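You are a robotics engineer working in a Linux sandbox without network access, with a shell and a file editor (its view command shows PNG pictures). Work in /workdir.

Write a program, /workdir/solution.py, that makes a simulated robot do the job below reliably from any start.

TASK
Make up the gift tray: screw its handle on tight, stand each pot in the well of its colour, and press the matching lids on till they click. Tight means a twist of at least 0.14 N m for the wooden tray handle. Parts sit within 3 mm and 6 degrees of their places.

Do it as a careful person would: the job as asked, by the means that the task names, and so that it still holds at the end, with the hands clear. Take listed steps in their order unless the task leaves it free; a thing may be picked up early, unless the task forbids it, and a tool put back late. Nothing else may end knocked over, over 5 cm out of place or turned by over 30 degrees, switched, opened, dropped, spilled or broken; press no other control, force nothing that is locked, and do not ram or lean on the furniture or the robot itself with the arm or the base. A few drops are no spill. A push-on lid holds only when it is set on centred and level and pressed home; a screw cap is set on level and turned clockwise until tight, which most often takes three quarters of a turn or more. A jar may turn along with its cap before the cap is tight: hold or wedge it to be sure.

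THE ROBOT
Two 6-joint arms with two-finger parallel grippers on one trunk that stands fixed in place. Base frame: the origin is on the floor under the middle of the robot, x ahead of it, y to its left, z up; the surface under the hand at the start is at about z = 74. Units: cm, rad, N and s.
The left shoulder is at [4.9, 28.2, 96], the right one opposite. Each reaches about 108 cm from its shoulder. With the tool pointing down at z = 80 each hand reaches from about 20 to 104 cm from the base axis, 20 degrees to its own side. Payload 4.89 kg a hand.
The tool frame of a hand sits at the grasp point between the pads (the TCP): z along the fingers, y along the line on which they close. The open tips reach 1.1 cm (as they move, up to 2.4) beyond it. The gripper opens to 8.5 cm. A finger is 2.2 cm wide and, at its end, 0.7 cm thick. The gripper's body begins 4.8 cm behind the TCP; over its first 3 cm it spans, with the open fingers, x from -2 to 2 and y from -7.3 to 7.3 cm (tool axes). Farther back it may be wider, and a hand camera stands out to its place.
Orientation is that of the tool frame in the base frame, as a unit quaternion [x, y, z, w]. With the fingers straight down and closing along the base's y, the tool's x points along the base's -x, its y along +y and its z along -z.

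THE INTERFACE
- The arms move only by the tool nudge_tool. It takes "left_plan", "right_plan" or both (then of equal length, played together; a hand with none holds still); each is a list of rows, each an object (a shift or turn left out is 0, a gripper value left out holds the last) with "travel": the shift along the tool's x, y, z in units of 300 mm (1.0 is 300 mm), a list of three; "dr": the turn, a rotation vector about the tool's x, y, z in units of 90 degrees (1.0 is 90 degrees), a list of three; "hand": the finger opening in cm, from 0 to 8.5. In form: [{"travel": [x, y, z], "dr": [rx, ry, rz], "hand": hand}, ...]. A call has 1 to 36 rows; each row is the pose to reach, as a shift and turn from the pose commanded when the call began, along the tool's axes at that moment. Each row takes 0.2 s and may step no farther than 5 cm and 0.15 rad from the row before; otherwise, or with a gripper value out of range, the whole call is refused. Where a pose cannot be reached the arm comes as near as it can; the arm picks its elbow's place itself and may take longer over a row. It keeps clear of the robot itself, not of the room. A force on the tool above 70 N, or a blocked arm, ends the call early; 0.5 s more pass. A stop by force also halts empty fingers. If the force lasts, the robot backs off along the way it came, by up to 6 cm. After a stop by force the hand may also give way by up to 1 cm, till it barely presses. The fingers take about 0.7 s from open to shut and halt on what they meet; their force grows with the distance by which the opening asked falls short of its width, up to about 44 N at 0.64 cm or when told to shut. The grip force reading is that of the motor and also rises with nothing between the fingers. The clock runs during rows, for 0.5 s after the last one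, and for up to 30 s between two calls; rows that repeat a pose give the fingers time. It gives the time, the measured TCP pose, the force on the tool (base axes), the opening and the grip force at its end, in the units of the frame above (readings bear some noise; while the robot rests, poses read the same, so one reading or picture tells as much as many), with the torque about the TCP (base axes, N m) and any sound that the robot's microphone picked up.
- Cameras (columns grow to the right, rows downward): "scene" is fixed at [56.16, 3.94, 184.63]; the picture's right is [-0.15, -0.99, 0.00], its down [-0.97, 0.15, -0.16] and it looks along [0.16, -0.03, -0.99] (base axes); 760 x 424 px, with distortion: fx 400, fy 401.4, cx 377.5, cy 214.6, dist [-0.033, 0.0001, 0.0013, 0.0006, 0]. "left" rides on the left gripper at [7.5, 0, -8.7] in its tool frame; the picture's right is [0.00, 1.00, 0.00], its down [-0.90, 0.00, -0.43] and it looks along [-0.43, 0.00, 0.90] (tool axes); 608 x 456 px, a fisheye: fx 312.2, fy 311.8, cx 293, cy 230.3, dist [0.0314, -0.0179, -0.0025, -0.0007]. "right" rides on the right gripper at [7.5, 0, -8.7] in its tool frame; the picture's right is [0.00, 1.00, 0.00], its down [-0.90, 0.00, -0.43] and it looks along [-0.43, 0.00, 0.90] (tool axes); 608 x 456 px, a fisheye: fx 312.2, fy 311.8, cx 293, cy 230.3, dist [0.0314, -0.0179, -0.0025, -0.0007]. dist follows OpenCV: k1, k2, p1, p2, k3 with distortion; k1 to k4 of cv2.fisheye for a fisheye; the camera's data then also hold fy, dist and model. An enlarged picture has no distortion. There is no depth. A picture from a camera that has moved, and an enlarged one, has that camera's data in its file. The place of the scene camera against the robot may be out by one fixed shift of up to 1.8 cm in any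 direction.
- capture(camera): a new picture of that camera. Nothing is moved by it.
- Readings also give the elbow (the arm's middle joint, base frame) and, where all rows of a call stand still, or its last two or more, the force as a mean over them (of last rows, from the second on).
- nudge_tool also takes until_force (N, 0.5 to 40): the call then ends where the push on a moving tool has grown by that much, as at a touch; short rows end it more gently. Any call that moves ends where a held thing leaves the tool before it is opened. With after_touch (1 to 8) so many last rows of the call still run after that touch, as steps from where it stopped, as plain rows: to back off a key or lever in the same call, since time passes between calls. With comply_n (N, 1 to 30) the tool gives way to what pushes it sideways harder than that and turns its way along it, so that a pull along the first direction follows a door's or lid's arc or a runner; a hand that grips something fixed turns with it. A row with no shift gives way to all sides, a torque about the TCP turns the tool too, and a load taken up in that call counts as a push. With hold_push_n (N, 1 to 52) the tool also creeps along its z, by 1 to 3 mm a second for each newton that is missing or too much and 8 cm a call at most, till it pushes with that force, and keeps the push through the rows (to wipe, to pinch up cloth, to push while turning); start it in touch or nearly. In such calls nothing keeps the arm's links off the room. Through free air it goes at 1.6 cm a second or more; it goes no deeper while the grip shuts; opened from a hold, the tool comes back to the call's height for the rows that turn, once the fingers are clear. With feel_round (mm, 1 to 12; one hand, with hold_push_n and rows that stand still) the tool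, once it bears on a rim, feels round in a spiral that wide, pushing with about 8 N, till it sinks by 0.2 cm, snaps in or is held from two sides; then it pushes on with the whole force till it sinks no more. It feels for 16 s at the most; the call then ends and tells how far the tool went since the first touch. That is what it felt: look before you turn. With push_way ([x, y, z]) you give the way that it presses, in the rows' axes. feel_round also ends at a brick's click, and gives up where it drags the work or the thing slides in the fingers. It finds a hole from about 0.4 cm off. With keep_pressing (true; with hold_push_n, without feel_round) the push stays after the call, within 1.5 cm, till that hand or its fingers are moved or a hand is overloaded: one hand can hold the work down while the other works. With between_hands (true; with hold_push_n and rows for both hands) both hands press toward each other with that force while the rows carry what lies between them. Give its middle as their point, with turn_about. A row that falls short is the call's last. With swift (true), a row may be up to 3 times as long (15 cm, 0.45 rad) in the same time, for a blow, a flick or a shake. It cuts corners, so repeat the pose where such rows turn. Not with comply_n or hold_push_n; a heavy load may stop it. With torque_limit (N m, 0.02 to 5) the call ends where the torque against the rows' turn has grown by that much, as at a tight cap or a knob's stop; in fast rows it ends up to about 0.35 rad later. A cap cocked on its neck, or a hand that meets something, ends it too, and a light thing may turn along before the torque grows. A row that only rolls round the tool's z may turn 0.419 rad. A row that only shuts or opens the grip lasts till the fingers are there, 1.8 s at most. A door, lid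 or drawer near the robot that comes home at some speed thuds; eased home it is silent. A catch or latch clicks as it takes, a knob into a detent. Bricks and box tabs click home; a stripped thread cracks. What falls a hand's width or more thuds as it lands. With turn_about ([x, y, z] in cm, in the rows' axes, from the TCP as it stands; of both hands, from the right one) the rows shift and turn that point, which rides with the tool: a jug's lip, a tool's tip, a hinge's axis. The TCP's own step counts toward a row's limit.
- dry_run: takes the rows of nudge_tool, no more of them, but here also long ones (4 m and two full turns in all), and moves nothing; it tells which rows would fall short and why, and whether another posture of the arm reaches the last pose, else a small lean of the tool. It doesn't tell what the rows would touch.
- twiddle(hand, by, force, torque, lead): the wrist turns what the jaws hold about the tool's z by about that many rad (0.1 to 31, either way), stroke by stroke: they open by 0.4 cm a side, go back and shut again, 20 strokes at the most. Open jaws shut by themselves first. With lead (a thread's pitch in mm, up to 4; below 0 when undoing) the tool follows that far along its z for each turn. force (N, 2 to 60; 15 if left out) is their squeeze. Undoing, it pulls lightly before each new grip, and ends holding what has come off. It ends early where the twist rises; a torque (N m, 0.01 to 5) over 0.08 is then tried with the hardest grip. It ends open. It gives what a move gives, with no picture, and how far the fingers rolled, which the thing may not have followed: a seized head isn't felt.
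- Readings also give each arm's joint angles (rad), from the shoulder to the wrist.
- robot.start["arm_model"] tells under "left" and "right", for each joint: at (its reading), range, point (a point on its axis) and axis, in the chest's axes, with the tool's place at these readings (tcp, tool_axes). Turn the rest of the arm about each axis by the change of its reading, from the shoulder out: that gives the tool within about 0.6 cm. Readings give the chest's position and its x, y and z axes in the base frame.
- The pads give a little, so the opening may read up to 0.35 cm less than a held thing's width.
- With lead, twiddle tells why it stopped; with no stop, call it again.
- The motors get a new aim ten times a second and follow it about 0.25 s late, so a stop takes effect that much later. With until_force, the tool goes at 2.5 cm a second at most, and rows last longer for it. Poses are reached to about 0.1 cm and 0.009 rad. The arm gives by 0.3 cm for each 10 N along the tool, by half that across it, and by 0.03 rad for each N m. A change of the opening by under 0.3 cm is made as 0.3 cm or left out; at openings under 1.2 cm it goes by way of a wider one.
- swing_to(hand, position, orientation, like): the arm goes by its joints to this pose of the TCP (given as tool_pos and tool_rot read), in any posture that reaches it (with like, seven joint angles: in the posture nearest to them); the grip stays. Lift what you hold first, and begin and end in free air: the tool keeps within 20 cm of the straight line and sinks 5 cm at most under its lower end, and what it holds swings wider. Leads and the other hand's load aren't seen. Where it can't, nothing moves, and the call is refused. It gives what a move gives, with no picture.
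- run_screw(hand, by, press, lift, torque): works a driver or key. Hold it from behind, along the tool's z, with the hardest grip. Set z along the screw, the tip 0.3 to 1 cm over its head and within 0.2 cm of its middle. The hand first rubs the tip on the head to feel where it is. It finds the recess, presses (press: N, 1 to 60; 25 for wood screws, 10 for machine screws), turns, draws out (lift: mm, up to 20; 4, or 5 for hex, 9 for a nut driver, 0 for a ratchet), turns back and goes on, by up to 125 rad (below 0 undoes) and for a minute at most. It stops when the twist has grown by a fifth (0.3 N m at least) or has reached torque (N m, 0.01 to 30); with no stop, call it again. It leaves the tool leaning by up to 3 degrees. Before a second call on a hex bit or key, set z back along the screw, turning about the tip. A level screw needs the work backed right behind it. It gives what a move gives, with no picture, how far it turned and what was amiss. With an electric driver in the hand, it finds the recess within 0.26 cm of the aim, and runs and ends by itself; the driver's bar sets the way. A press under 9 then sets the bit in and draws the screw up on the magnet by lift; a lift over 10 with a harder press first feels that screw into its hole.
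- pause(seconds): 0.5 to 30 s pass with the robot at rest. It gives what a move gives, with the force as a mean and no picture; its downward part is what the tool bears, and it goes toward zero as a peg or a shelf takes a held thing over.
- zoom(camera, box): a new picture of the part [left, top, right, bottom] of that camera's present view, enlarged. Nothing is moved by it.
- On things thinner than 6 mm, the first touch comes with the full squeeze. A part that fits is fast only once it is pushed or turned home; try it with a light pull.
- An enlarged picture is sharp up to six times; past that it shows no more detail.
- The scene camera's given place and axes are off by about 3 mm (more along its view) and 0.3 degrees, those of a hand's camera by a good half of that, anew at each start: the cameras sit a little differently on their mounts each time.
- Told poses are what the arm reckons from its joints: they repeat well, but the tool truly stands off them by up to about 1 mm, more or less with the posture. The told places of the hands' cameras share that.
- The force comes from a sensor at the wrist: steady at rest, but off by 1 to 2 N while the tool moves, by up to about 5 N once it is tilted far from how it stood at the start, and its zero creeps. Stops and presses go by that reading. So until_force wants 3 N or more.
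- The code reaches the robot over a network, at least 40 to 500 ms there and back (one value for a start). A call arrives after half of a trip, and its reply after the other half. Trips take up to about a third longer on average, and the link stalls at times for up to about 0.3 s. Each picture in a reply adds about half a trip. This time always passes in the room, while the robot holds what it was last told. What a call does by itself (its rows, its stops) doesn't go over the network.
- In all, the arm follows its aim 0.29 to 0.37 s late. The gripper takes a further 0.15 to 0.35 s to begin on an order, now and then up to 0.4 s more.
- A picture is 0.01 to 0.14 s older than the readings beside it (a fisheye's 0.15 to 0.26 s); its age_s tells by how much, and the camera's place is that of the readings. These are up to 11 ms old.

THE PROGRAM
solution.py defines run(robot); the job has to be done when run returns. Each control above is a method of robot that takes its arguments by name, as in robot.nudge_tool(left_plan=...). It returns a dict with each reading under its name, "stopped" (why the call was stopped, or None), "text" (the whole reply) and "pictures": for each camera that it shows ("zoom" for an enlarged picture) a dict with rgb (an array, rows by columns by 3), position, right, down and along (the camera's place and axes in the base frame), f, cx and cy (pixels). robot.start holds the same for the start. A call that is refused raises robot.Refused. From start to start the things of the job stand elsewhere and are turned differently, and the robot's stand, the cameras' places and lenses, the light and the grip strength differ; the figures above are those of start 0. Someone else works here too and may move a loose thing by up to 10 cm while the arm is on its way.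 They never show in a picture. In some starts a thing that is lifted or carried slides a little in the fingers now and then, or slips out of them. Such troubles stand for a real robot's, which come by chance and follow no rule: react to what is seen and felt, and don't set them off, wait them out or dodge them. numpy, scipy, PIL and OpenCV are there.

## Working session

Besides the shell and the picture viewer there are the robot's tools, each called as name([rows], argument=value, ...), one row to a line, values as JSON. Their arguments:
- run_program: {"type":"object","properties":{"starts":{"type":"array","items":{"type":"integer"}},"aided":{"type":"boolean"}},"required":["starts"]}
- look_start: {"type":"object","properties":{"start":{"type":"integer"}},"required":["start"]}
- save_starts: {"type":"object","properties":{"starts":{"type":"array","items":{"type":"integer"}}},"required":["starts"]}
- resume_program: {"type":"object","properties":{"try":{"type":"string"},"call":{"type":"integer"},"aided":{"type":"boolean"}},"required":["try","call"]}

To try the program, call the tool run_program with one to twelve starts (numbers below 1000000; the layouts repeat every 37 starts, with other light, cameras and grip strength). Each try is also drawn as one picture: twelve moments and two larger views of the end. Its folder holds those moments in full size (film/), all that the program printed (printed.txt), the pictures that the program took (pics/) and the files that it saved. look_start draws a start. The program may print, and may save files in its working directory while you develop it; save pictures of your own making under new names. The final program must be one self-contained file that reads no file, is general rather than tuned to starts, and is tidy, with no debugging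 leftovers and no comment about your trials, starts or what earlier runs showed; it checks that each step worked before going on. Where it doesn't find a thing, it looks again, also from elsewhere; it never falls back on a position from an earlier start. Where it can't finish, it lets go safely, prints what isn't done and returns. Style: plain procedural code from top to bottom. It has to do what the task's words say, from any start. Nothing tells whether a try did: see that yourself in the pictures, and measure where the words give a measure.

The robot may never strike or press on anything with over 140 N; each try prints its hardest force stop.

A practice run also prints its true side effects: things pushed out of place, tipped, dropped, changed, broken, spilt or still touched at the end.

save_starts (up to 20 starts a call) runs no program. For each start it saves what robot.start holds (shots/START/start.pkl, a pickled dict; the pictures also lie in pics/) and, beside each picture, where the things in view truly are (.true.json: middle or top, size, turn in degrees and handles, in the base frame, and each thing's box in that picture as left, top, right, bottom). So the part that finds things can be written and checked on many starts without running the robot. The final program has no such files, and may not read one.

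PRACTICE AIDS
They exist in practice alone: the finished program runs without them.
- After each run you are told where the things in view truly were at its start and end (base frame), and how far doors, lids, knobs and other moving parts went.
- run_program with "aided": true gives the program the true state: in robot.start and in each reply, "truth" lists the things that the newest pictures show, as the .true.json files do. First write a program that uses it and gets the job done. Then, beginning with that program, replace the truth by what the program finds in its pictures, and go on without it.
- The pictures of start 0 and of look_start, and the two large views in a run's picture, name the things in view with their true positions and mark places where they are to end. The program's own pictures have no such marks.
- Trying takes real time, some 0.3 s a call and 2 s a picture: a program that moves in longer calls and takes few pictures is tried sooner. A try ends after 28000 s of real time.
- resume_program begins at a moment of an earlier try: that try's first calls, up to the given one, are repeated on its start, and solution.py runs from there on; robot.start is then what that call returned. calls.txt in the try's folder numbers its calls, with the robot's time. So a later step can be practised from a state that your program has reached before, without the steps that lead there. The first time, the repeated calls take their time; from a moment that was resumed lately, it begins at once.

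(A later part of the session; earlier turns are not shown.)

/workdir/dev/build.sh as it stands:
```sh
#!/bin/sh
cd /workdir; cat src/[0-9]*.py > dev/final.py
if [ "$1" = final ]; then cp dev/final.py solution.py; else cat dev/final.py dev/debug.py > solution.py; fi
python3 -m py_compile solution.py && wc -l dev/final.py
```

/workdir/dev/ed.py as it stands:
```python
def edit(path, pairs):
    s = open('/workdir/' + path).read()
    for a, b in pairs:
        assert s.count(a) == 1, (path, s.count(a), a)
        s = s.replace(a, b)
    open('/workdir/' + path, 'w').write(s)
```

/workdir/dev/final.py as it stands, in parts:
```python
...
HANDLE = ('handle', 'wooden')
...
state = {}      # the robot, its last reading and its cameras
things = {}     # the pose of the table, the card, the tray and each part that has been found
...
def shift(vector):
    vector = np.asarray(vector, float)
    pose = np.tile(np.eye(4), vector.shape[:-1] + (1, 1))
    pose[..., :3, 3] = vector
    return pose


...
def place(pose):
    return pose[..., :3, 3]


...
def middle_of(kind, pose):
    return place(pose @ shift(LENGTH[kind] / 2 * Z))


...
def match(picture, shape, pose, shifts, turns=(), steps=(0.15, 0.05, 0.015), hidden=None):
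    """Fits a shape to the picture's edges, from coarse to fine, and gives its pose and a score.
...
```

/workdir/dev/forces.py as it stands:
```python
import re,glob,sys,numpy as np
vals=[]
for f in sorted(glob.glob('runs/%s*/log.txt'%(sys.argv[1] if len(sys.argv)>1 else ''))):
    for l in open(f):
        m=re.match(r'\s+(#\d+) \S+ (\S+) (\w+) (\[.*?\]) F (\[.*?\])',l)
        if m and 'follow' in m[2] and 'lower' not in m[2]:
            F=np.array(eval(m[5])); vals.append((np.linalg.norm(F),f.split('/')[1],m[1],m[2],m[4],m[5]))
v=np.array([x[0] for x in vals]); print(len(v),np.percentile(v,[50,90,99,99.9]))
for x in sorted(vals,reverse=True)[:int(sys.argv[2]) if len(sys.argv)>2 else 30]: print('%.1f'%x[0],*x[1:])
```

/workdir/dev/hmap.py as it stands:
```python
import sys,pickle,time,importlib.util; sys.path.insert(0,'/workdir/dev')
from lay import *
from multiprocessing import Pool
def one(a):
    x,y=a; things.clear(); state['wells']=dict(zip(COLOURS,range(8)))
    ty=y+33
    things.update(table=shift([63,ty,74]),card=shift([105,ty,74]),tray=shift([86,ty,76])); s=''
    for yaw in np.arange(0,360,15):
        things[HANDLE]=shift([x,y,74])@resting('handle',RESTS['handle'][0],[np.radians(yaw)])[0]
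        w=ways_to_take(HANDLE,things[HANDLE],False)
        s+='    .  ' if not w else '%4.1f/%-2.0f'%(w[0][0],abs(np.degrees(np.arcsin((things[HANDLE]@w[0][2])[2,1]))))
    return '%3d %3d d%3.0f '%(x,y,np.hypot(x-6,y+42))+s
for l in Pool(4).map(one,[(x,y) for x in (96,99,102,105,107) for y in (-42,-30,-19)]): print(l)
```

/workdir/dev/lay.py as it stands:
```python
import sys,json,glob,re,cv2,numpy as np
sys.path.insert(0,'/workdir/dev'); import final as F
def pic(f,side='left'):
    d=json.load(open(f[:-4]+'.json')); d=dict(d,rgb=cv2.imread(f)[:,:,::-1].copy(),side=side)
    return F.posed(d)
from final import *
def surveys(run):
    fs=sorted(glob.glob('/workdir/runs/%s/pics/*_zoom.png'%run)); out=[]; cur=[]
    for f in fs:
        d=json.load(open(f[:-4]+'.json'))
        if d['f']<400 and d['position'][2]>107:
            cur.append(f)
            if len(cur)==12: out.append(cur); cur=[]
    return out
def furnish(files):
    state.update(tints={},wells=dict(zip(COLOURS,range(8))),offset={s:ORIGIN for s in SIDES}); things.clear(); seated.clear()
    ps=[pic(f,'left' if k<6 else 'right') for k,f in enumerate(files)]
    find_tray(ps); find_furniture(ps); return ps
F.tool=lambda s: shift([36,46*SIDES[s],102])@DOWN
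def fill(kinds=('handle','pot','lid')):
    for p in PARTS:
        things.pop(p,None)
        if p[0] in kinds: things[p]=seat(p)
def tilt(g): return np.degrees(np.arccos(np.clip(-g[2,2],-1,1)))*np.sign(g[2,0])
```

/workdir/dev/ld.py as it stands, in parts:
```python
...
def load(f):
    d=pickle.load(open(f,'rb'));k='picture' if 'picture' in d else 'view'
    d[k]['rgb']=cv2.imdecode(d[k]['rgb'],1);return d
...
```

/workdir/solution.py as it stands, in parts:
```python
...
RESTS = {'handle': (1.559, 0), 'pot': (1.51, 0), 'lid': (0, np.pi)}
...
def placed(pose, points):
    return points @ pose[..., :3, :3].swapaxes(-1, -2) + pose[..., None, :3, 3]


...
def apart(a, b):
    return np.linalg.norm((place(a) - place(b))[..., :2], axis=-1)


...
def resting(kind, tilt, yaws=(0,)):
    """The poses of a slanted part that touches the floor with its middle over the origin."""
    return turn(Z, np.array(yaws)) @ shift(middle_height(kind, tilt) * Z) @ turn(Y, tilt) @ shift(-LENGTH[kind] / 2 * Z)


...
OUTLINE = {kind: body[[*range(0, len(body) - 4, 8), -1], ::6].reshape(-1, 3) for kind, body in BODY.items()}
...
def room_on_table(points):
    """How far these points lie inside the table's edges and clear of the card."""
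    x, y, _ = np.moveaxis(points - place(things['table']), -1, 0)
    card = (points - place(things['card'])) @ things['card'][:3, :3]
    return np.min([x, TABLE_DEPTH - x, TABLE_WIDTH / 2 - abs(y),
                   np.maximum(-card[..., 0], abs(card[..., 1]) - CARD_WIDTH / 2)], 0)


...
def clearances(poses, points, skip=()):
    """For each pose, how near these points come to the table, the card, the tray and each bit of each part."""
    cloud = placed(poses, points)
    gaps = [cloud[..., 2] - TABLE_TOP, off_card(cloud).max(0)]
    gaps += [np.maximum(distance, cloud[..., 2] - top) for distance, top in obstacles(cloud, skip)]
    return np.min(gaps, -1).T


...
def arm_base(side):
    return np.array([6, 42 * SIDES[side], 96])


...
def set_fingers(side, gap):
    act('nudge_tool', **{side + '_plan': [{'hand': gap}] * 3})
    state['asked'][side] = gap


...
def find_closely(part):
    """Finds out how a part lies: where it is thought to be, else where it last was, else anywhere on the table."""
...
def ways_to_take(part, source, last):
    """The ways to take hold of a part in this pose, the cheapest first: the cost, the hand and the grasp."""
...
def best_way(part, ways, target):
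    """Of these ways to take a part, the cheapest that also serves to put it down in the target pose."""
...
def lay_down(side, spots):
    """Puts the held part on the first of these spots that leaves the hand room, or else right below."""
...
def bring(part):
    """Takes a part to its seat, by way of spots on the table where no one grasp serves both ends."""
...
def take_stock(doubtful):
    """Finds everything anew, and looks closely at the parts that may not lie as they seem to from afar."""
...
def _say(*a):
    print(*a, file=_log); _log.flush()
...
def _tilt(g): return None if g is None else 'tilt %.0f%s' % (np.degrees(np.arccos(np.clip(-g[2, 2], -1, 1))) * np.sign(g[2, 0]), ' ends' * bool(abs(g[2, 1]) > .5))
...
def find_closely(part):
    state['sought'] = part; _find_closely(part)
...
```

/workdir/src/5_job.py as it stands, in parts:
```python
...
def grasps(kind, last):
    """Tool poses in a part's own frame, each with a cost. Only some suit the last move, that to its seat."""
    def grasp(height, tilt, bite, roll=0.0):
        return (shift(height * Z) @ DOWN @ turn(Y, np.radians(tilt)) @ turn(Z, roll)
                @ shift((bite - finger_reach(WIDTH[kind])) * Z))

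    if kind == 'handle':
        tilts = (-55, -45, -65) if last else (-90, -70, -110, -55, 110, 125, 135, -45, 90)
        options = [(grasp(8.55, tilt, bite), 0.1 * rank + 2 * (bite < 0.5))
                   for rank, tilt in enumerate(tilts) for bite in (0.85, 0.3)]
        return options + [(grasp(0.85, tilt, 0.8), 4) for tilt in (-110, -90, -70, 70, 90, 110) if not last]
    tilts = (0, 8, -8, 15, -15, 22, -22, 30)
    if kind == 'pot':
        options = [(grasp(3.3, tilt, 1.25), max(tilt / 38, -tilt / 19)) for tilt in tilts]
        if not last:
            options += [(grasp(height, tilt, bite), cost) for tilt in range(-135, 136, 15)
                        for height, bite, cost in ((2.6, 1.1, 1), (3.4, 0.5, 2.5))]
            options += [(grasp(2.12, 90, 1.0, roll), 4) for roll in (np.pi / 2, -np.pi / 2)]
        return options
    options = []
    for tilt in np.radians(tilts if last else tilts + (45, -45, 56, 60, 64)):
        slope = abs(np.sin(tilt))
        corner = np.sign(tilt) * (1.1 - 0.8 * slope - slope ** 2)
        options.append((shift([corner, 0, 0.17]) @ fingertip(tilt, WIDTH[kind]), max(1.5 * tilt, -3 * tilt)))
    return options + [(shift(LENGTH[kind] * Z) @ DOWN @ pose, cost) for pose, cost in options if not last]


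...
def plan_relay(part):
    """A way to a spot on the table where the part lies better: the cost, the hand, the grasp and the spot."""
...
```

```bash
cd /workdir && python - <<'E'
import sys; sys.path.insert(0,'dev')
from ed import edit
edit('src/5_job.py',[("(-90, -70, -110, -55, 110, 125, 135, -45, 90)","(-90, -70, -110, -55, 110, 125, 135, -45, 90, 70, 55, 45)")])
E
dev/build.sh; python dev/hmap.py; python - <<'E'
import sys,pickle; sys.path.insert(0,'/workdir/dev')
from lay import *
L=pickle.load(open('/workdir/dev/layouts.pk','rb'))
for n,x,y in ((15,63,-11.5),(15,63,13.5),(15,63,1),(21,63,13.5),(25,63,13.5),(8,63,1)):
    th,w=L[n]; d=shift([x-th['table'][0,3],y-th['table'][1,3],0])
    things.clear(); things.update({k:d@v for k,v in th.items()}); state['wells']=w
    p=HANDLE if n!=8 else ('pot','green')
    r=plan_relay(p); print(n,np.round(middle_of(p[0],things[p])),np.round(things[p][:3,2],2),'%.1f'%r[0],r[1],r[2] is not None and (round(tilt(r[2])),round(place(r[2])[2],1)))
print([(n,np.round(middle_of('handle',th[HANDLE])[:2]).tolist(),round(np.degrees(np.arctan2(th[HANDLE][1,2],th[HANDLE][0,2]))%360)) for n,(th,w) in sorted(L.items())])
E
```

```text
1385 dev/final.py
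 96 -42 d 90  0.6/0  0.6/0  0.6/0  0.7/0  0.8/0  0.9/4  0.8/4  0.7/4  0.7/4  0.8/4  0.9/0  1.2/0  1.2/0  0.9/0  0.8/0  0.8/4  0.8/4  0.8/4  0.8/4  0.9/4  0.9/0  0.8/0  0.7/0  0.7/0 
 96 -30 d 91  0.7/0  0.7/0  0.7/0  0.7/0  0.8/0  1.0/4  1.0/4  0.8/4  0.8/4  0.8/4  0.9/4  1.3/0  1.2/0  1.2/0  0.9/0  0.9/4  0.8/0  0.8/4  0.9/4  1.0/4  1.1/4  0.9/0  0.8/0  0.7/0 
 96 -19 d 93  0.8/0  0.8/0  0.8/0  0.9/0  1.0/4  1.2/4  1.5/4  1.2/8  1.1/4  0.9/0  0.9/0  0.9/0  1.3/0  1.3/0  1.0/0  0.9/0  0.9/0  1.0/0  1.2/8  1.3/8  1.5/4  1.2/4  1.1/4  0.9/0 
 99 -42 d 93  0.8/0  0.8/0  0.9/0  1.0/4  1.2/4  1.5/4  1.3/8  1.2/8  0.9/0  0.9/0  0.9/0  1.3/0  1.3/0  1.0/0  0.9/0  0.9/0  1.0/0  1.2/4  1.3/8  1.6/4  1.3/4  1.1/4  1.0/0  0.9/0 
 99 -30 d 94  0.9/0  0.9/0  0.9/0  1.1/4  1.2/4  1.5/4  1.7/8  1.4/8  1.1/4  0.9/0  0.9/0  1.4/0  1.3/0  1.3/0  1.0/0  0.9/0  1.0/0  1.2/4  1.5/8  1.7/8  1.6/4  1.3/4  1.2/4  1.0/0 
 99 -19 d 96  1.6/4  1.5/0  1.5/4  1.5/4  1.7/0  1.9/8  2.4/8  3.1/12 1.8/8  1.2/4  1.0/0  1.0/0  1.4/0  1.3/0  1.0/0  1.0/0  1.1/0  1.3/4  2.0/8  3.3/12 2.5/8  2.0/8  1.7/0  1.6/4 
102 -42 d 96  1.6/0  1.6/4  1.6/4  1.7/0  2.0/0  2.5/8  3.3/12 1.9/8  1.3/4  1.0/0  1.0/0  1.4/0  1.3/0  1.0/0  1.0/0  1.1/0  1.3/4  2.0/8  3.3/12 2.7/8  2.1/8  1.8/0  1.7/4  1.6/4 
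102 -30 d 97  2.1/0  2.0/0  1.7/0  1.8/0  1.9/0  2.6/4  4.7/16 3.4/12 1.8/8  1.2/4  1.0/0  1.4/0  1.4/0  1.3/0  1.0/0  1.1/0  1.3/4  1.8/8  3.5/12 4.7/16 2.8/8  2.1/4  1.8/0  2.1/4 
102 -19 d 99  4.6/0  4.5/0  2.0/0  1.9/0  2.2/0  3.1/4  6.9/16 5.4/16 5.1/16 1.8/4  1.3/0  1.2/4  1.5/0  1.4/0  1.2/0  1.2/0  1.3/0  1.9/4  5.2/16 7.7/20 7.0/16 4.7/8  2.4/4  4.7/0 
105 -42 d 99  4.5/0  2.2/4  1.9/0  2.3/0  3.1/4  7.0/16 7.7/20 5.3/16 2.0/4  1.4/0  1.2/0  1.5/0  1.4/0  1.2/0  1.3/0  1.3/0  1.9/4  5.3/16 7.7/20 7.3/16 5.0/8  2.6/4  4.0/8  4.6/0 
105 -30 d100  4.6/0  4.6/0  2.0/0  2.3/0  2.9/4  6.6/12 8.3/20 7.8/20 4.5/8  1.7/4  1.3/0  1.6/0  1.5/0  1.5/0  1.3/0  1.3/0  1.7/4  4.4/8  7.9/20 8.4/20 9.9/24 4.8/8  2.5/4  4.7/0 
105 -19 d102  4.9/0  4.8/0  2.6/4  2.8/4  5.0/8     .      .   9.7/24 8.5/20 4.4/8  1.7/4  1.7/0  1.6/0  1.6/0  1.4/0  1.4/0  1.8/4  4.6/8  8.7/20 9.9/24    .      .   5.3/8  5.2/4 
107 -42 d101  4.7/0  4.3/8  2.5/0  3.1/4  6.7/12    .   9.4/24 8.3/20 4.4/8  1.7/4  1.4/0  1.6/0  1.6/0  1.4/0  1.4/0  1.6/0  2.8/4  8.2/20 9.4/24    .      .   5.0/8  4.4/8  4.8/0 
107 -30 d102  4.8/0  4.8/0  2.6/0  3.2/4  6.5/8     .      .   9.5/24 7.2/16 2.4/4  1.5/0  1.7/0  1.6/0  1.6/0  1.4/0  1.5/0  2.3/4  7.2/16 9.7/24    .      .   6.5/8  4.9/8  5.1/0 
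107 -19 d104  5.5/4  5.3/0  5.0/4  6.1/8     .      .      .      .      .   8.4/20 2.4/4  1.9/0  1.7/0  1.6/0  1.5/0  1.7/0  2.5/4  8.6/20    .      .      .      .      .   6.0/8 
15 [107. -44.  76.] [-0.38 -0.92  0.01] 7.8 right (-55, np.float64(9.7))
15 [107. -19.  76.] [-0.38 -0.92  0.01] 6.4 right (-45, np.float64(10.0))
15 [107. -31.  76.] [-0.38 -0.92  0.01] 5.7 right (-55, np.float64(9.7))
21 [100.  -6.  76.] [0.98 0.21 0.01] 8.2 right (-110, np.float64(0.3))
25 [96. -8. 76.] [ 0.19 -0.98  0.01] 4.8 right (-90, np.float64(8.5))
8 [68. 14. 76.] [-0.01 -0.02 -1.  ] 52.1 left (135, np.float64(1.9))
[(0, [63.0, -24.0], 201), (1, [89.0, -17.0], 163), (2, [86.0, -42.0], 244), (3, [92.0, -39.0], 270), (4, [76.0, -36.0], 107), (5, [67.0, -21.0], 346), (6, [94.0, -36.0], 266), (7, [96.0, -51.0], 6), (8, [83.0, 4.0], 0), (9, [83.0, -21.0], 290), (10, [71.0, -35.0], 14), (11, [68.0, -28.0], 7), (12, [106.0, -30.0], 230), (13, [84.0, -40.0], 57), (14, [81.0, -31.0], 92), (15, [102.0, -34.0], 248), (16, [60.0, -17.0], 224), (17, [88.0, -31.0], 210), (18, [82.0, -27.0], 282), (19, [101.0, -46.0], 222), (20, [79.0, -27.0], 121), (21, [95.0, -31.0], 12), (22, [87.0, -8.0], 178), (23, [91.0, -32.0], 159), (24, [67.0, -35.0], 25), (25, [91.0, -13.0], 281), (26, [93.0, -40.0], 338), (27, [91.0, -16.0], 16), (28, [75.0, -36.0], 318), (29, [83.0, -23.0], 95)]
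```

```bash
cd /workdir && cat > dev/exp13.py <<'E'

# ======== practice only: lay the handle far out in awkward ways and fetch it again
import os as _os
_rng = np.random.default_rng(int.from_bytes(_os.urandom(4), 'little'))
class _Stop(Exception): pass
_pick = pick_up
def pick_up(side, part, grasp):
    g = things[part] @ grasp
    _say('GRASP', _tilt(grasp), 'at %.1f' % grasp[2, 3], 'askew %.0f' % np.degrees(np.arcsin(g[2, 1])), 'dist %.0f' % apart(shift(middle_of(part[0], things[part])), shift(arm_base(side))))
    _pick(side, part, grasp)
def _far(mode):
    ways = ways_to_take(HANDLE, things[HANDLE], False)
    for _ in range(400):
        p = place(things['table']) + [_rng.uniform(28, 50), _rng.uniform(-39, -18), 0]
        out = (p - arm_base('right'))[:2]; d = np.linalg.norm(out)
        if not 95.5 < d < 101: continue
        yaw = np.arctan2(out[1], out[0]) + np.radians(_rng.uniform(172, 195) if mode else _rng.choice([90, 270]) + _rng.uniform(-14, 14))
        spot = shift(p) @ resting('handle', RESTS['handle'][0], [yaw])[0]
        if clearances(shift(-7 * Z) @ spot[None], OUTLINE['handle'], [HANDLE])[:, 2:].min() < 1.5 or room_on_table(placed(spot, OUTLINE['handle'])).min() < 3: continue
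        cost, side, grasp = best_way(HANDLE, ways, spot)
        if cost < np.inf: return side, grasp, spot
_k = [0]; _out = [False]
def fit_part(part):
    while _k[0] < 6:
        if not _out[0]:
            plan = _far(_k[0] % 3 == 1)
            if plan is None:
                _say('EXP no far spot'); cost, side, grasp, spot = plan_relay(HANDLE); pick_up(side, HANDLE, grasp); lay_down(side, [spot]); find_closely(HANDLE)
                plan = _far(_k[0] % 3 == 1)
            if plan is None:
                _k[0] += 1; continue
            _say('EXP put out', _k[0]); pick_up(plan[0], HANDLE, plan[1]); lay_down(plan[0], [plan[2]]); _out[0] = True
            take_stock({HANDLE})
        _say('EXP fetch', _k[0]); bring(HANDLE); _say('EXP fetched'); _out[0] = False; _k[0] += 1
        set_fingers('left', 8.5); set_fingers('right', 8.5)
    raise _Stop
_run2 = run
def run(robot):
    try: _run2(robot)
    except _Stop: pass
E
dev/build.sh; cat dev/exp13.py >> solution.py; python -m py_compile solution.py
```

```text
1385 dev/final.py
```

run_program(starts=[49,55,57,126,130,60], aided=false)

```text
start 49: the program ran to its end; ended at 1424 s after 580 calls; force stops 0; side effects: none; picture: runs/036_start49/film.png
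truly, at the start (base frame, cm): wooden gift tray middle [85.5, 3.5, 75.7], turned -90.0 degrees; red band pot middle [72.4, 22.2, 76.1], turned 29.0 degrees; blue band pot middle [68.1, 9.3, 76.1], turned 145.0 degrees; yellow band pot middle [100.1, 23.4, 76.1], turned -120.0 degrees; purple band pot middle [69.8, 44.5, 76.1], turned 136.0 degrees; green band pot middle [89.8, 30.6, 76.1], turned -19.0 degrees; orange band pot middle [73.7, 31.4, 76.1], turned 63.0 degrees; white band pot middle [82.7, 40.7, 76.1], turned -39.0 degrees; black band pot middle [91.0, 22.4, 76.1], turned -52.0 degrees; red pot lid middle [79.4, -27.6, 74.6], turned 7.0 degrees; blue pot lid middle [68.0, -1.2, 74.6], turned 73.0 degrees; yellow pot lid middle [90.1, -34.6, 74.6], turned -128.0 degrees; purple pot lid middle [92.8, -14.5, 74.6], turned 65.0 degrees; green pot lid middle [95.7, -25.8, 74.6], turned -3.0 degrees; orange pot lid middle [79.2, -19.0, 74.6], turned 174.0 degrees; white pot lid middle [65.5, -19.8, 74.6], turned -50.0 degrees
truly, at the end (base frame, cm): wooden gift tray middle [85.3, 3.4, 75.7], turned -90.0 degrees; red band pot middle [72.4, 22.2, 76.1], turned 29.0 degrees; blue band pot middle [68.1, 9.3, 76.1], turned 145.0 degrees; yellow band pot middle [100.1, 23.4, 76.1], turned -120.0 degrees; purple band pot middle [69.8, 44.5, 76.1], turned 136.0 degrees; green band pot middle [89.8, 30.6, 76.1], turned -19.0 degrees; orange band pot middle [73.7, 31.4, 76.1], turned 63.0 degrees; white band pot middle [82.7, 40.7, 76.1], turned -39.0 degrees; black band pot middle [91.0, 22.4, 76.1], turned -52.0 degrees; red pot lid middle [79.4, -27.6, 74.6], turned 7.0 degrees; blue pot lid middle [68.0, -1.2, 74.6], turned 73.0 degrees; yellow pot lid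 middle [90.1, -34.6, 74.6], turned -128.0 degrees; purple pot lid middle [92.8, -14.5, 74.6], turned 65.0 degrees; green pot lid middle [95.7, -25.8, 74.6], turned -3.0 degrees; orange pot lid middle [79.2, -19.0, 74.6], turned 174.0 degrees; white pot lid middle [65.5, -19.8, 74.6], turned -50.0 degrees

start 55: the program ran to its end; ended at 1588 s after 664 calls; force stops 0; side effects: none; picture: runs/036_start55/film.png
truly, at the start (base frame, cm): wooden gift tray middle [86.5, 7.7, 75.7], turned -93.0 degrees; red band pot middle [89.0, 34.1, 76.1], turned 17.0 degrees; blue band pot middle [77.6, 38.9, 76.1], turned -68.0 degrees; yellow band pot middle [78.2, 25.6, 76.1], turned -146.0 degrees; purple band pot middle [79.0, 48.3, 76.1], turned -178.0 degrees; green band pot middle [96.7, 35.9, 76.1], turned 32.0 degrees; orange band pot middle [67.1, 13.4, 76.1], turned 170.0 degrees; white band pot middle [93.2, 26.0, 76.1], turned -75.0 degrees; black band pot middle [91.3, 44.4, 76.1], turned -99.0 degrees; red pot lid middle [68.6, -3.1, 74.6], turned -177.0 degrees; blue pot lid middle [100.3, -13.5, 74.6], turned -72.0 degrees; yellow pot lid middle [82.3, -14.9, 74.6], turned 173.0 degrees; purple pot lid middle [95.2, -22.7, 74.6], turned -27.0 degrees; green pot lid middle [74.3, -11.7, 74.6], turned -178.0 degrees; orange pot lid middle [91.4, -11.7, 74.6], turned -79.0 degrees; white pot lid middle [72.9, -29.3, 74.6], turned -74.0 degrees
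truly, at the end (base frame, cm): wooden gift tray middle [86.2, 7.8, 75.7], turned -93.0 degrees; red band pot middle [89.0, 34.1, 76.1], turned 17.0 degrees; blue band pot middle [77.6, 38.9, 76.1], turned -68.0 degrees; yellow band pot middle [78.2, 25.6, 76.1], turned -146.0 degrees; purple band pot middle [79.0, 48.3, 76.1], turned -178.0 degrees; green band pot middle [96.7, 35.9, 76.1], turned 32.0 degrees; orange band pot middle [67.1, 13.4, 76.1], turned 170.0 degrees; white band pot middle [93.2, 26.0, 76.1], turned -75.0 degrees; black band pot middle [91.3, 44.4, 76.1], turned -99.0 degrees; red pot lid middle [68.6, -3.1, 74.6], turned -177.0 degrees; blue pot lid middle [100.3, -13.5, 74.6], turned -72.0 degrees; yellow pot lid middle [82.3, -14.9, 74.6], turned 173.0 degrees; purple pot lid middle [95.2, -22.7, 74.6], turned -27.0 degrees; green pot lid middle [74.3, -11.7, 74.6], turned -178.0 degrees; orange pot lid middle [91.4, -11.7, 74.6], turned -79.0 degrees; white pot lid middle [72.9, -29.3, 74.6], turned -74.0 degrees

start 57: the program ran to its end; ended at 1830 s after 716 calls; force stops 0; side effects: none; picture: runs/036_start57/film.png
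truly, at the start (base frame, cm): wooden gift tray middle [85.5, -6.5, 75.7], turned -90.0 degrees; red band pot middle [85.7, 30.1, 76.1], turned -105.0 degrees; blue band pot middle [68.0, -0.2, 76.1], turned -72.0 degrees; yellow band pot middle [82.7, 21.1, 76.1], turned -85.0 degrees; purple band pot middle [72.1, 20.6, 76.1], turned 101.0 degrees; green band pot middle [70.4, 33.2, 76.1], turned 7.0 degrees; orange band pot middle [73.6, 12.2, 76.1], turned 14.0 degrees; white band pot middle [92.6, 11.6, 76.1], turned -179.0 degrees; black band pot middle [84.9, 11.3, 76.1], turned 107.0 degrees; red pot lid middle [69.8, -36.5, 74.6], turned -178.0 degrees; blue pot lid middle [68.0, -44.9, 74.6], turned 168.0 degrees; yellow pot lid middle [97.0, -25.1, 74.6], turned 113.0 degrees; purple pot lid middle [98.5, -34.6, 74.6], turned -165.0 degrees; green pot lid middle [68.8, -28.0, 74.6], turned 172.0 degrees; orange pot lid middle [67.3, -16.5, 74.6], turned 157.0 degrees; white pot lid middle [77.2, -40.5, 74.6], turned -94.0 degrees
truly, at the end (base frame, cm): wooden gift tray middle [85.1, -6.1, 75.7], turned -91.0 degrees; red band pot middle [85.7, 30.1, 76.1], turned -105.0 degrees; blue band pot middle [68.0, -0.2, 76.1], turned -72.0 degrees; yellow band pot middle [82.7, 21.1, 76.1], turned -85.0 degrees; purple band pot middle [72.1, 20.6, 76.1], turned 101.0 degrees; green band pot middle [70.4, 33.2, 76.1], turned 7.0 degrees; orange band pot middle [73.6, 12.2, 76.1], turned 14.0 degrees; white band pot middle [92.6, 11.6, 76.1], turned -179.0 degrees; black band pot middle [84.9, 11.3, 76.1], turned 107.0 degrees; red pot lid middle [69.8, -36.5, 74.6], turned -178.0 degrees; blue pot lid middle [68.0, -44.9, 74.6], turned 168.0 degrees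; yellow pot lid middle [97.0, -25.1, 74.6], turned 113.0 degrees; purple pot lid middle [98.5, -34.6, 74.6], turned -165.0 degrees; green pot lid middle [68.8, -28.0, 74.6], turned 172.0 degrees; orange pot lid middle [67.3, -16.5, 74.6], turned 157.0 degrees; white pot lid middle [77.2, -40.5, 74.6], turned -94.0 degrees

start 126: the program ran to its end; ended at 1572 s after 625 calls; force stops 0; side effects: none; picture: runs/036_start126/film.png
truly, at the start (base frame, cm): wooden gift tray middle [80.5, -1.5, 75.7], turned -90.0 degrees; red band pot middle [84.2, 17.8, 76.1], turned -32.0 degrees; blue band pot middle [64.0, -5.5, 76.1], turned 175.0 degrees; yellow band pot middle [61.9, 13.3, 76.1], turned -4.0 degrees; purple band pot middle [67.8, 37.7, 76.1], turned 169.0 degrees; green band pot middle [72.9, 20.8, 76.1], turned 96.0 degrees; orange band pot middle [63.8, 26.4, 76.1], turned -124.0 degrees; white band pot middle [80.6, 28.2, 76.1], turned -145.0 degrees; black band pot middle [78.2, 36.8, 76.1], turned -7.0 degrees; red pot lid middle [85.0, -40.5, 74.6], turned 109.0 degrees; blue pot lid middle [98.8, -25.0, 74.6], turned 171.0 degrees; yellow pot lid middle [75.6, -19.0, 74.6], turned -167.0 degrees; purple pot lid middle [85.6, -28.8, 74.6], turned 174.0 degrees; green pot lid middle [62.8, -18.0, 74.6], turned -97.0 degrees; orange pot lid middle [65.8, -26.0, 74.6], turned 168.0 degrees; white pot lid middle [87.4, -19.9, 74.6], turned -116.0 degrees
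truly, at the end (base frame, cm): wooden gift tray middle [80.3, -1.6, 75.7], turned -90.0 degrees; red band pot middle [84.2, 17.8, 76.1], turned -32.0 degrees; blue band pot middle [64.0, -5.5, 76.1], turned 175.0 degrees; yellow band pot middle [62.8, 7.8, 76.1], turned 4.0 degrees; purple band pot middle [67.8, 37.7, 76.1], turned 169.0 degrees; green band pot middle [72.9, 20.8, 76.1], turned 96.0 degrees; orange band pot middle [63.8, 26.4, 76.1], turned -124.0 degrees; white band pot middle [80.6, 28.2, 76.1], turned -145.0 degrees; black band pot middle [78.2, 36.8, 76.1], turned -7.0 degrees; red pot lid middle [85.0, -40.5, 74.6], turned 109.0 degrees; blue pot lid middle [98.8, -25.0, 74.6], turned 171.0 degrees; yellow pot lid middle [75.6, -19.0, 74.6], turned -167.0 degrees; purple pot lid middle [85.6, -28.8, 74.6], turned 174.0 degrees; green pot lid middle [62.8, -18.0, 74.6], turned -97.0 degrees; orange pot lid middle [65.8, -26.0, 74.6], turned 168.0 degrees; white pot lid middle [87.4, -19.9, 74.6], turned -116.0 degrees

start 130: the program ran to its end; ended at 1301 s after 541 calls; force stops 0; side effects: none; picture: runs/036_start130/film.png
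truly, at the start (base frame, cm): wooden gift tray middle [83.9, -11.1, 75.7], turned -94.0 degrees; red band pot middle [66.2, 26.3, 76.1], turned 131.0 degrees; blue band pot middle [64.6, 1.5, 76.1], turned -115.0 degrees; yellow band pot middle [93.6, 8.5, 76.1], turned -64.0 degrees; purple band pot middle [64.6, 18.6, 76.1], turned 97.0 degrees; green band pot middle [74.2, 20.6, 76.1], turned 69.0 degrees; orange band pot middle [87.8, 26.7, 76.1], turned -71.0 degrees; white band pot middle [80.7, 10.7, 76.1], turned 64.0 degrees; black band pot middle [72.1, 9.5, 76.1], turned 11.0 degrees; red pot lid middle [67.2, -39.0, 74.6], turned 56.0 degrees; blue pot lid middle [83.8, -32.2, 74.6], turned -177.0 degrees; yellow pot lid middle [64.6, -12.5, 74.6], turned -60.0 degrees; purple pot lid middle [93.2, -31.0, 74.6], turned 69.0 degrees; green pot lid middle [74.2, -30.6, 74.6], turned 175.0 degrees; orange pot lid middle [76.0, -38.9, 74.6], turned -177.0 degrees; white pot lid middle [73.4, -49.8, 74.6], turned 93.0 degrees
truly, at the end (base frame, cm): wooden gift tray middle [84.0, -11.1, 75.7], turned -94.0 degrees; red band pot middle [66.2, 26.3, 76.1], turned 131.0 degrees; blue band pot middle [64.6, 1.5, 76.1], turned -115.0 degrees; yellow band pot middle [93.6, 8.5, 76.1], turned -64.0 degrees; purple band pot middle [64.6, 18.6, 76.1], turned 97.0 degrees; green band pot middle [74.2, 20.6, 76.1], turned 69.0 degrees; orange band pot middle [87.8, 26.7, 76.1], turned -71.0 degrees; white band pot middle [80.7, 10.7, 76.1], turned 64.0 degrees; black band pot middle [72.1, 9.5, 76.1], turned 11.0 degrees; red pot lid middle [67.2, -39.0, 74.6], turned 56.0 degrees; blue pot lid middle [83.8, -32.2, 74.6], turned -177.0 degrees; yellow pot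 lid middle [64.6, -12.5, 74.6], turned -60.0 degrees; purple pot lid middle [93.2, -31.0, 74.6], turned 69.0 degrees; green pot lid middle [74.2, -30.6, 74.6], turned 175.0 degrees; orange pot lid middle [76.0, -38.9, 74.6], turned -177.0 degrees; white pot lid middle [73.4, -49.8, 74.6], turned 93.0 degrees

start 60: the program ran to its end; ended at 963 s after 399 calls; force stops 0; side effects: none; picture: runs/036_start60/film.png
truly, at the start (base frame, cm): wooden gift tray middle [85.3, 10.7, 75.7], turned -85.0 degrees; red band pot middle [82.9, 44.0, 76.1], turned -54.0 degrees; blue band pot middle [63.8, 1.8, 76.1], turned 16.0 degrees; yellow band pot middle [84.1, 31.1, 76.1], turned -46.0 degrees; purple band pot middle [64.6, 16.3, 76.1], turned -69.0 degrees; green band pot middle [97.7, 35.0, 76.1], turned -156.0 degrees; orange band pot middle [70.0, 46.2, 76.1], turned -65.0 degrees; white band pot middle [65.0, 35.9, 76.1], turned 25.0 degrees; black band pot middle [74.2, 28.9, 76.1], turned -90.0 degrees; red pot lid middle [65.0, -20.4, 74.6], turned 164.0 degrees; blue pot lid middle [89.0, -11.2, 74.6], turned 148.0 degrees; yellow pot lid middle [102.8, -21.6, 74.6], turned 45.0 degrees; purple pot lid middle [80.3, -9.1, 74.6], turned -95.0 degrees; green pot lid middle [64.5, -8.5, 74.6], turned -145.0 degrees; orange pot lid middle [87.0, -20.5, 74.6], turned -62.0 degrees; white pot lid middle [65.1, -29.2, 74.6], turned -48.0 degrees
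truly, at the end (base frame, cm): wooden gift tray middle [85.2, 10.8, 75.7], turned -85.0 degrees; red band pot middle [82.9, 44.0, 76.1], turned -54.0 degrees; blue band pot middle [63.8, 1.8, 76.1], turned 16.0 degrees; yellow band pot middle [84.1, 31.1, 76.1], turned -46.0 degrees; purple band pot middle [64.6, 16.3, 76.1], turned -69.0 degrees; green band pot middle [97.7, 35.0, 76.1], turned -156.0 degrees; orange band pot middle [70.0, 46.2, 76.1], turned -65.0 degrees; white band pot middle [65.0, 35.9, 76.1], turned 25.0 degrees; black band pot middle [74.2, 28.9, 76.1], turned -90.0 degrees; red pot lid middle [65.0, -20.4, 74.6], turned 164.0 degrees; blue pot lid middle [89.0, -11.2, 74.6], turned 148.0 degrees; yellow pot lid middle [102.8, -21.6, 74.6], turned 45.0 degrees; purple pot lid middle [80.3, -9.1, 74.6], turned -95.0 degrees; green pot lid middle [64.5, -8.5, 74.6], turned -145.0 degrees; orange pot lid middle [87.0, -20.5, 74.6], turned -62.0 degrees; white pot lid middle [65.1, -29.2, 74.6], turned -48.0 degrees
Trouble: the wooden handle is not where it was
```

```bash
cd /workdir && for d in runs/036_start*; do echo == $d; awk '/^EXP fetch /{printf "\n fetch:"; on=1} /^EXP put/{on=0} /^EXP no/{printf "\n nospot"; on=0} on&&/^GRASP/{sub("GRASP ",""); printf " [%s]",$0} on&&/see_part score/{printf " %s",$5} on&&/see_load score/{if($5>m)m=$5} /^EXP fetched/{printf " load %s OK",m; m=0; on=0} /TROUBLE|SHORT/{printf " !!%s",substr($0,1,120)}' $d/log.txt; echo; done; python dev/forces.py 036 6
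```

```text
== runs/036_start126

 fetch: [tilt -65 at 9.4 askew 16 dist 100] 0.65 0.66 load 0.58 OK
 fetch: [tilt 70 at 9.0 askew 0 dist 97] 0.53 0.57 [tilt -55 at 9.4 askew 0 dist 68] 0.69 0.71 load 0.62 OK
 fetch: [tilt -65 at 9.4 askew 12 dist 98] 0.65 0.65 load 0.60 OK
 fetch: [tilt -65 at 9.4 askew -12 dist 96] 0.65 0.63 load 0.62 OK
 fetch: [tilt 70 at 9.0 askew 0 dist 101] 0.53 0.55 [tilt -55 at 9.4 askew 0 dist 67] 0.69 0.70 load 0.61 OK
 fetch: [tilt -65 at 9.2 askew -8 dist 97] 0.64 0.66 load 0.61 OK
== runs/036_start130

 fetch: [tilt -65 at 9.4 askew 12 dist 96] 0.62 0.63 load 0.63 OK
 fetch: [tilt 70 at 9.0 askew 0 dist 100] 0.55 0.59 [tilt -55 at 9.4 askew 0 dist 61] 0.66 0.64 load 0.59 OK
 fetch: [tilt -65 at 9.4 askew 12 dist 96] 0.66 0.66 load 0.62 OK
 fetch: [tilt -65 at 9.4 askew 12 dist 98] 0.66 0.66 load 0.64 OK
 fetch: [tilt -55 at 9.7 askew 12 dist 100] 0.66 0.61 load 0.60 OK
 fetch: [tilt -65 at 9.2 askew 8 dist 96] 0.69 0.66 load 0.65 OK
== runs/036_start49

 fetch: [tilt -90 at 8.5 askew 20 dist 100] 0.66 0.67 [tilt -55 at 9.4 askew 0 dist 73] 0.66 0.66 load 0.60 OK
 fetch: [tilt -65 at 9.2 askew 0 dist 100] 0.67 0.66 load 0.64 OK
 nospot
 fetch: [tilt -55 at 9.4 askew 0 dist 74] 0.65 0.66 load 0.57 OK
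 fetch: [tilt -65 at 9.2 askew 8 dist 96] 0.68 0.69 load 0.61 OK
 fetch: [tilt 70 at 9.0 askew 0 dist 100] 0.55 0.61 [tilt -55 at 9.4 askew 0 dist 73] 0.64 0.62 load 0.62 OK
 fetch: [tilt -65 at 9.4 askew -12 dist 98] 0.67 0.67 load 0.66 OK
== runs/036_start55

 fetch: [tilt -90 at 8.6 askew 16 dist 98] 0.68 0.64 [tilt -55 at 9.4 askew 0 dist 67] 0.63 0.63 load 0.61 OK
 fetch: [tilt 70 at 9.0 askew 0 dist 100] 0.54 0.58 [tilt -55 at 9.4 askew 0 dist 84] 0.65 0.64 load 0.61 OK
 fetch: [tilt -65 at 9.2 askew 8 dist 97] 0.66 0.65 load 0.61 OK
 fetch: [tilt -55 at 9.7 askew 12 dist 99] 0.64 0.63 load 0.61 OK
 fetch: [tilt 70 at 9.0 askew 0 dist 96] 0.53 0.61 [tilt -55 at 9.4 askew 0 dist 84] 0.64 0.65 load 0.57 OK
 nospot
 fetch: [tilt -90 at 8.5 askew -20 dist 99] 0.64 0.65 [tilt -55 at 9.4 askew 0 dist 81] 0.64 0.63 load 0.57 OK
== runs/036_start57

 fetch: [tilt -90 at 8.5 askew -20 dist 101] 0.63 0.63 [tilt -55 at 9.4 askew 0 dist 75] 0.65 0.65 load 0.56 OK
 fetch: [tilt 70 at 9.0 askew 0 dist 100] 0.54 0.59 [tilt -55 at 9.4 askew 0 dist 74] 0.62 0.63 load 0.60 OK
 nospot
 fetch: [tilt -110 at 7.9 askew -16 dist 98] 0.60 0.60 [tilt -55 at 9.4 askew 0 dist 75] 0.65 0.64 load 0.59 OK
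 nospot
 fetch: [tilt -70 at 9.2 askew 20 dist 101] 0.66 0.66 [tilt -55 at 9.4 askew 0 dist 72] 0.64 0.66 load 0.56 OK
 fetch: [tilt -55 at 9.7 askew 8 dist 100] 0.66 0.61 load 0.62 OK
 nospot
 fetch: [tilt -90 at 8.6 askew 16 dist 99] 0.65 0.66 [tilt -55 at 9.4 askew 0 dist 75] 0.65 0.65 load 0.55 OK
== runs/036_start60

 nospot !!TROUBLE #66 in pick_up RuntimeError('the wooden handle is not where it was')
 nospot
 fetch: [tilt 70 at 9.0 askew 0 dist 98] 0.55 0.60 [tilt -55 at 9.4 askew 0 dist 72] 0.65 0.66 load 0.65 OK
 nospot
 nospot
 fetch: [tilt 70 at 9.0 askew 0 dist 97] 0.54 0.61 [tilt -55 at 9.4 askew 0 dist 72] 0.65 0.67 load 0.64 OK
 nospot
1793 [1.06301458 2.5083839  5.49364725 6.1863245 ]
6.3 036_start126 #411 set_down/travel/follow [80.19, -3.62, 89.69] [0.5, 4.9, -4.0]
6.3 036_start126 #410 set_down/travel/follow [80.24, -3.71, 89.68] [1.4, 4.7, -4.0]
6.1 036_start126 #416 set_down/travel/follow [80.17, -3.53, 89.67] [0.9, 4.2, -4.4]
6.1 036_start126 #622 set_down/let_go/follow [80.19, -6.62, 87.22] [0.0, 4.9, -3.7]
6.1 036_start126 #408 set_down/travel/follow [80.14, -3.74, 89.73] [1.0, 5.1, -3.2]
6.1 036_start126 #404 set_down/travel/follow [80.25, -3.52, 89.76] [1.0, 4.8, -3.6]
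```

```bash
cd /workdir && grep -c "EXP fetched" runs/036*/log.txt | tr '\n' ' '; python - <<'E'
import pickle,glob,numpy as np,re
prev=None
for f in sorted(glob.glob('runs/036_start126/view*.pk')):
    d=pickle.load(open(f,'rb')); print(f[-11:],np.round(d['things'].get(('pot','yellow'),np.eye(4))[:3,3],1))
for l in open('runs/036_start126/log.txt'):
    m=re.match(r'\s+#(\d+) (\S+) (\S+) (left|right) \[(.*?)\]',l)
    if m:
        p=np.array(eval(m[5]))
        if np.hypot(p[0]-62,p[1]-12)<14: print(l[:120].rstrip())
E
```

```text
runs/036_start126/log.txt:6 runs/036_start130/log.txt:6 runs/036_start49/log.txt:6 runs/036_start55/log.txt:6 runs/036_start57/log.txt:6 runs/036_start60/log.txt:2 view0002.pk [62.  13.2 74. ]
view0080.pk [62.  13.2 74. ]
view0157.pk [62.  13.2 74. ]
view0261.pk [62.  13.2 74. ]
view0356.pk [62.  13.2 74. ]
view0462.pk [62.  13.2 74. ]
view0569.pk [63.   7.7 74. ]
  #202 521.7 lay_down/travel/follow right [70.15, 12.88, 81.21] F [-0.1, -0.4, -1.8] gap 3.16 40.8
  #203 527.4 lay_down/lower/follow right [70.26, 12.85, 77.01] F [-0.3, 2.0, -0.8] gap 3.16 41.1   stopped in row 22 (ri
  #204 529.5 lay_down/let_go/set_fingers right [70.26, 12.85, 77.01] F [0.1, 1.8, -1.2] gap 4.76 0.1
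  #205 530.9 lay_down/let_go/follow right [70.92, 11.7, 80.78] F [-0.3, 1.2, -2.2] gap 4.76 0.1
  #206 532.1 park/travel/follow right [70.92, 11.69, 83.37] F [-0.7, 0.7, -1.7] gap 4.76 0.1
  #211 547.0 look_at/travel/follow left [70.93, 15.24, 94.18] F [0.1, 0.2, -0.1] gap 8.52 0.2
  #212 548.2 look_at/travel/follow left [70.98, 15.41, 94.18] F [-0.1, 0.0, 0.0] gap 8.52 0.0
  #214 552.2 look_at/travel/follow left [63.51, 15.43, 93.71] F [-0.1, 0.4, 1.0] gap 8.52 0.0
  #216 558.0 look_at/travel/follow left [65.29, 19.82, 93.79] F [-0.3, -0.6, -0.4] gap 8.52 0.1
  #217 559.6 look_at/travel/follow left [65.42, 20.33, 93.8] F [0.3, -0.3, -0.9] gap 8.52 0.0
  #219 574.8 pick_up/travel/follow left [71.15, 12.77, 82.78] F [0.1, 0.3, 1.3] gap 8.52 0.0
  #220 576.0 pick_up/travel/follow left [71.16, 12.75, 82.64] F [0.1, -0.4, 0.6] gap 8.52 0.0
  #221 578.2 g/pick_up/set_fingers left [71.16, 12.75, 82.65] F [0.1, -0.6, 0.5] gap 4.84 0.0
  #223 580.7 g/pick_up/follow left [71.24, 12.89, 82.66] F [-0.1, -0.2, 0.9] gap 4.84 0.0
  #224 584.2 pick_up/lower/follow left [71.24, 12.88, 76.97] F [-0.1, -0.4, 0.5] gap 4.84 0.0
  #226 587.3 g/pick_up/set_fingers left [71.26, 12.88, 77.0] F [-0.3, 0.6, 1.1] gap 3.16 41.7
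  #227 589.6 set_down/travel/follow left [71.24, 12.89, 81.9] F [0.2, -0.1, 0.0] gap 3.16 42.0
  #512 1281.8 lay_down/travel/follow right [70.1, 12.9, 81.19] F [-0.2, 0.8, -2.1] gap 3.2 41.3
  #513 1287.1 lay_down/lower/follow right [70.13, 12.93, 77.08] F [-1.6, 2.2, 0.6] gap 3.2 41.2
  #514 1288.5 lay_down/lower/follow right [70.12, 12.92, 77.08] F [-0.3, 1.5, -0.3] gap 3.2 41.3   stopped in row 3 (rig
  #515 1290.6 lay_down/let_go/set_fingers right [70.06, 12.82, 77.08] F [-0.2, 1.5, -1.9] gap 4.8 0.1
  #516 1292.0 lay_down/let_go/follow right [70.74, 11.65, 80.78] F [0.0, 0.9, -1.9] gap 4.8 0.0
  #517 1293.2 park/travel/follow right [70.73, 11.65, 83.46] F [0.2, 2.1, -1.5] gap 4.8 0.1
  #521 1307.0 look_at/travel/follow left [70.65, 15.05, 94.15] F [-0.4, 0.3, -0.2] gap 8.52 0.0
  #523 1310.9 look_at/travel/follow left [63.32, 16.18, 93.86] F [-0.7, 0.1, 0.5] gap 8.52 0.1
  #525 1316.8 look_at/travel/follow left [65.61, 20.37, 93.74] F [0.1, 0.4, -0.8] gap 8.52 0.0
  #526 1318.3 look_at/travel/follow left [65.89, 20.8, 93.79] F [0.2, 0.2, -1.1] gap 8.52 0.0
  #528 1333.3 pick_up/travel/follow left [70.28, 12.42, 82.72] F [-0.2, 0.7, 0.0] gap 8.52 0.0
  #529 1335.4 g/pick_up/set_fingers left [70.32, 12.43, 82.73] F [-0.4, 0.2, -0.1] gap 4.84 0.0
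  #531 1337.9 g/pick_up/follow left [70.32, 12.43, 82.73] F [-0.3, 0.5, -0.3] gap 4.84 0.1
  #532 1341.4 pick_up/lower/follow left [70.42, 12.4, 76.92] F [0.1, 0.6, 0.2] gap 4.84 0.1
  #534 1345.3 g/pick_up/set_fingers left [70.41, 12.4, 76.93] F [-0.1, 0.6, 0.0] gap 3.2 41.7
  #535 1347.6 set_down/travel/follow left [70.38, 12.41, 81.85] F [0.2, 0.1, -0.1] gap 3.2 41.4
```

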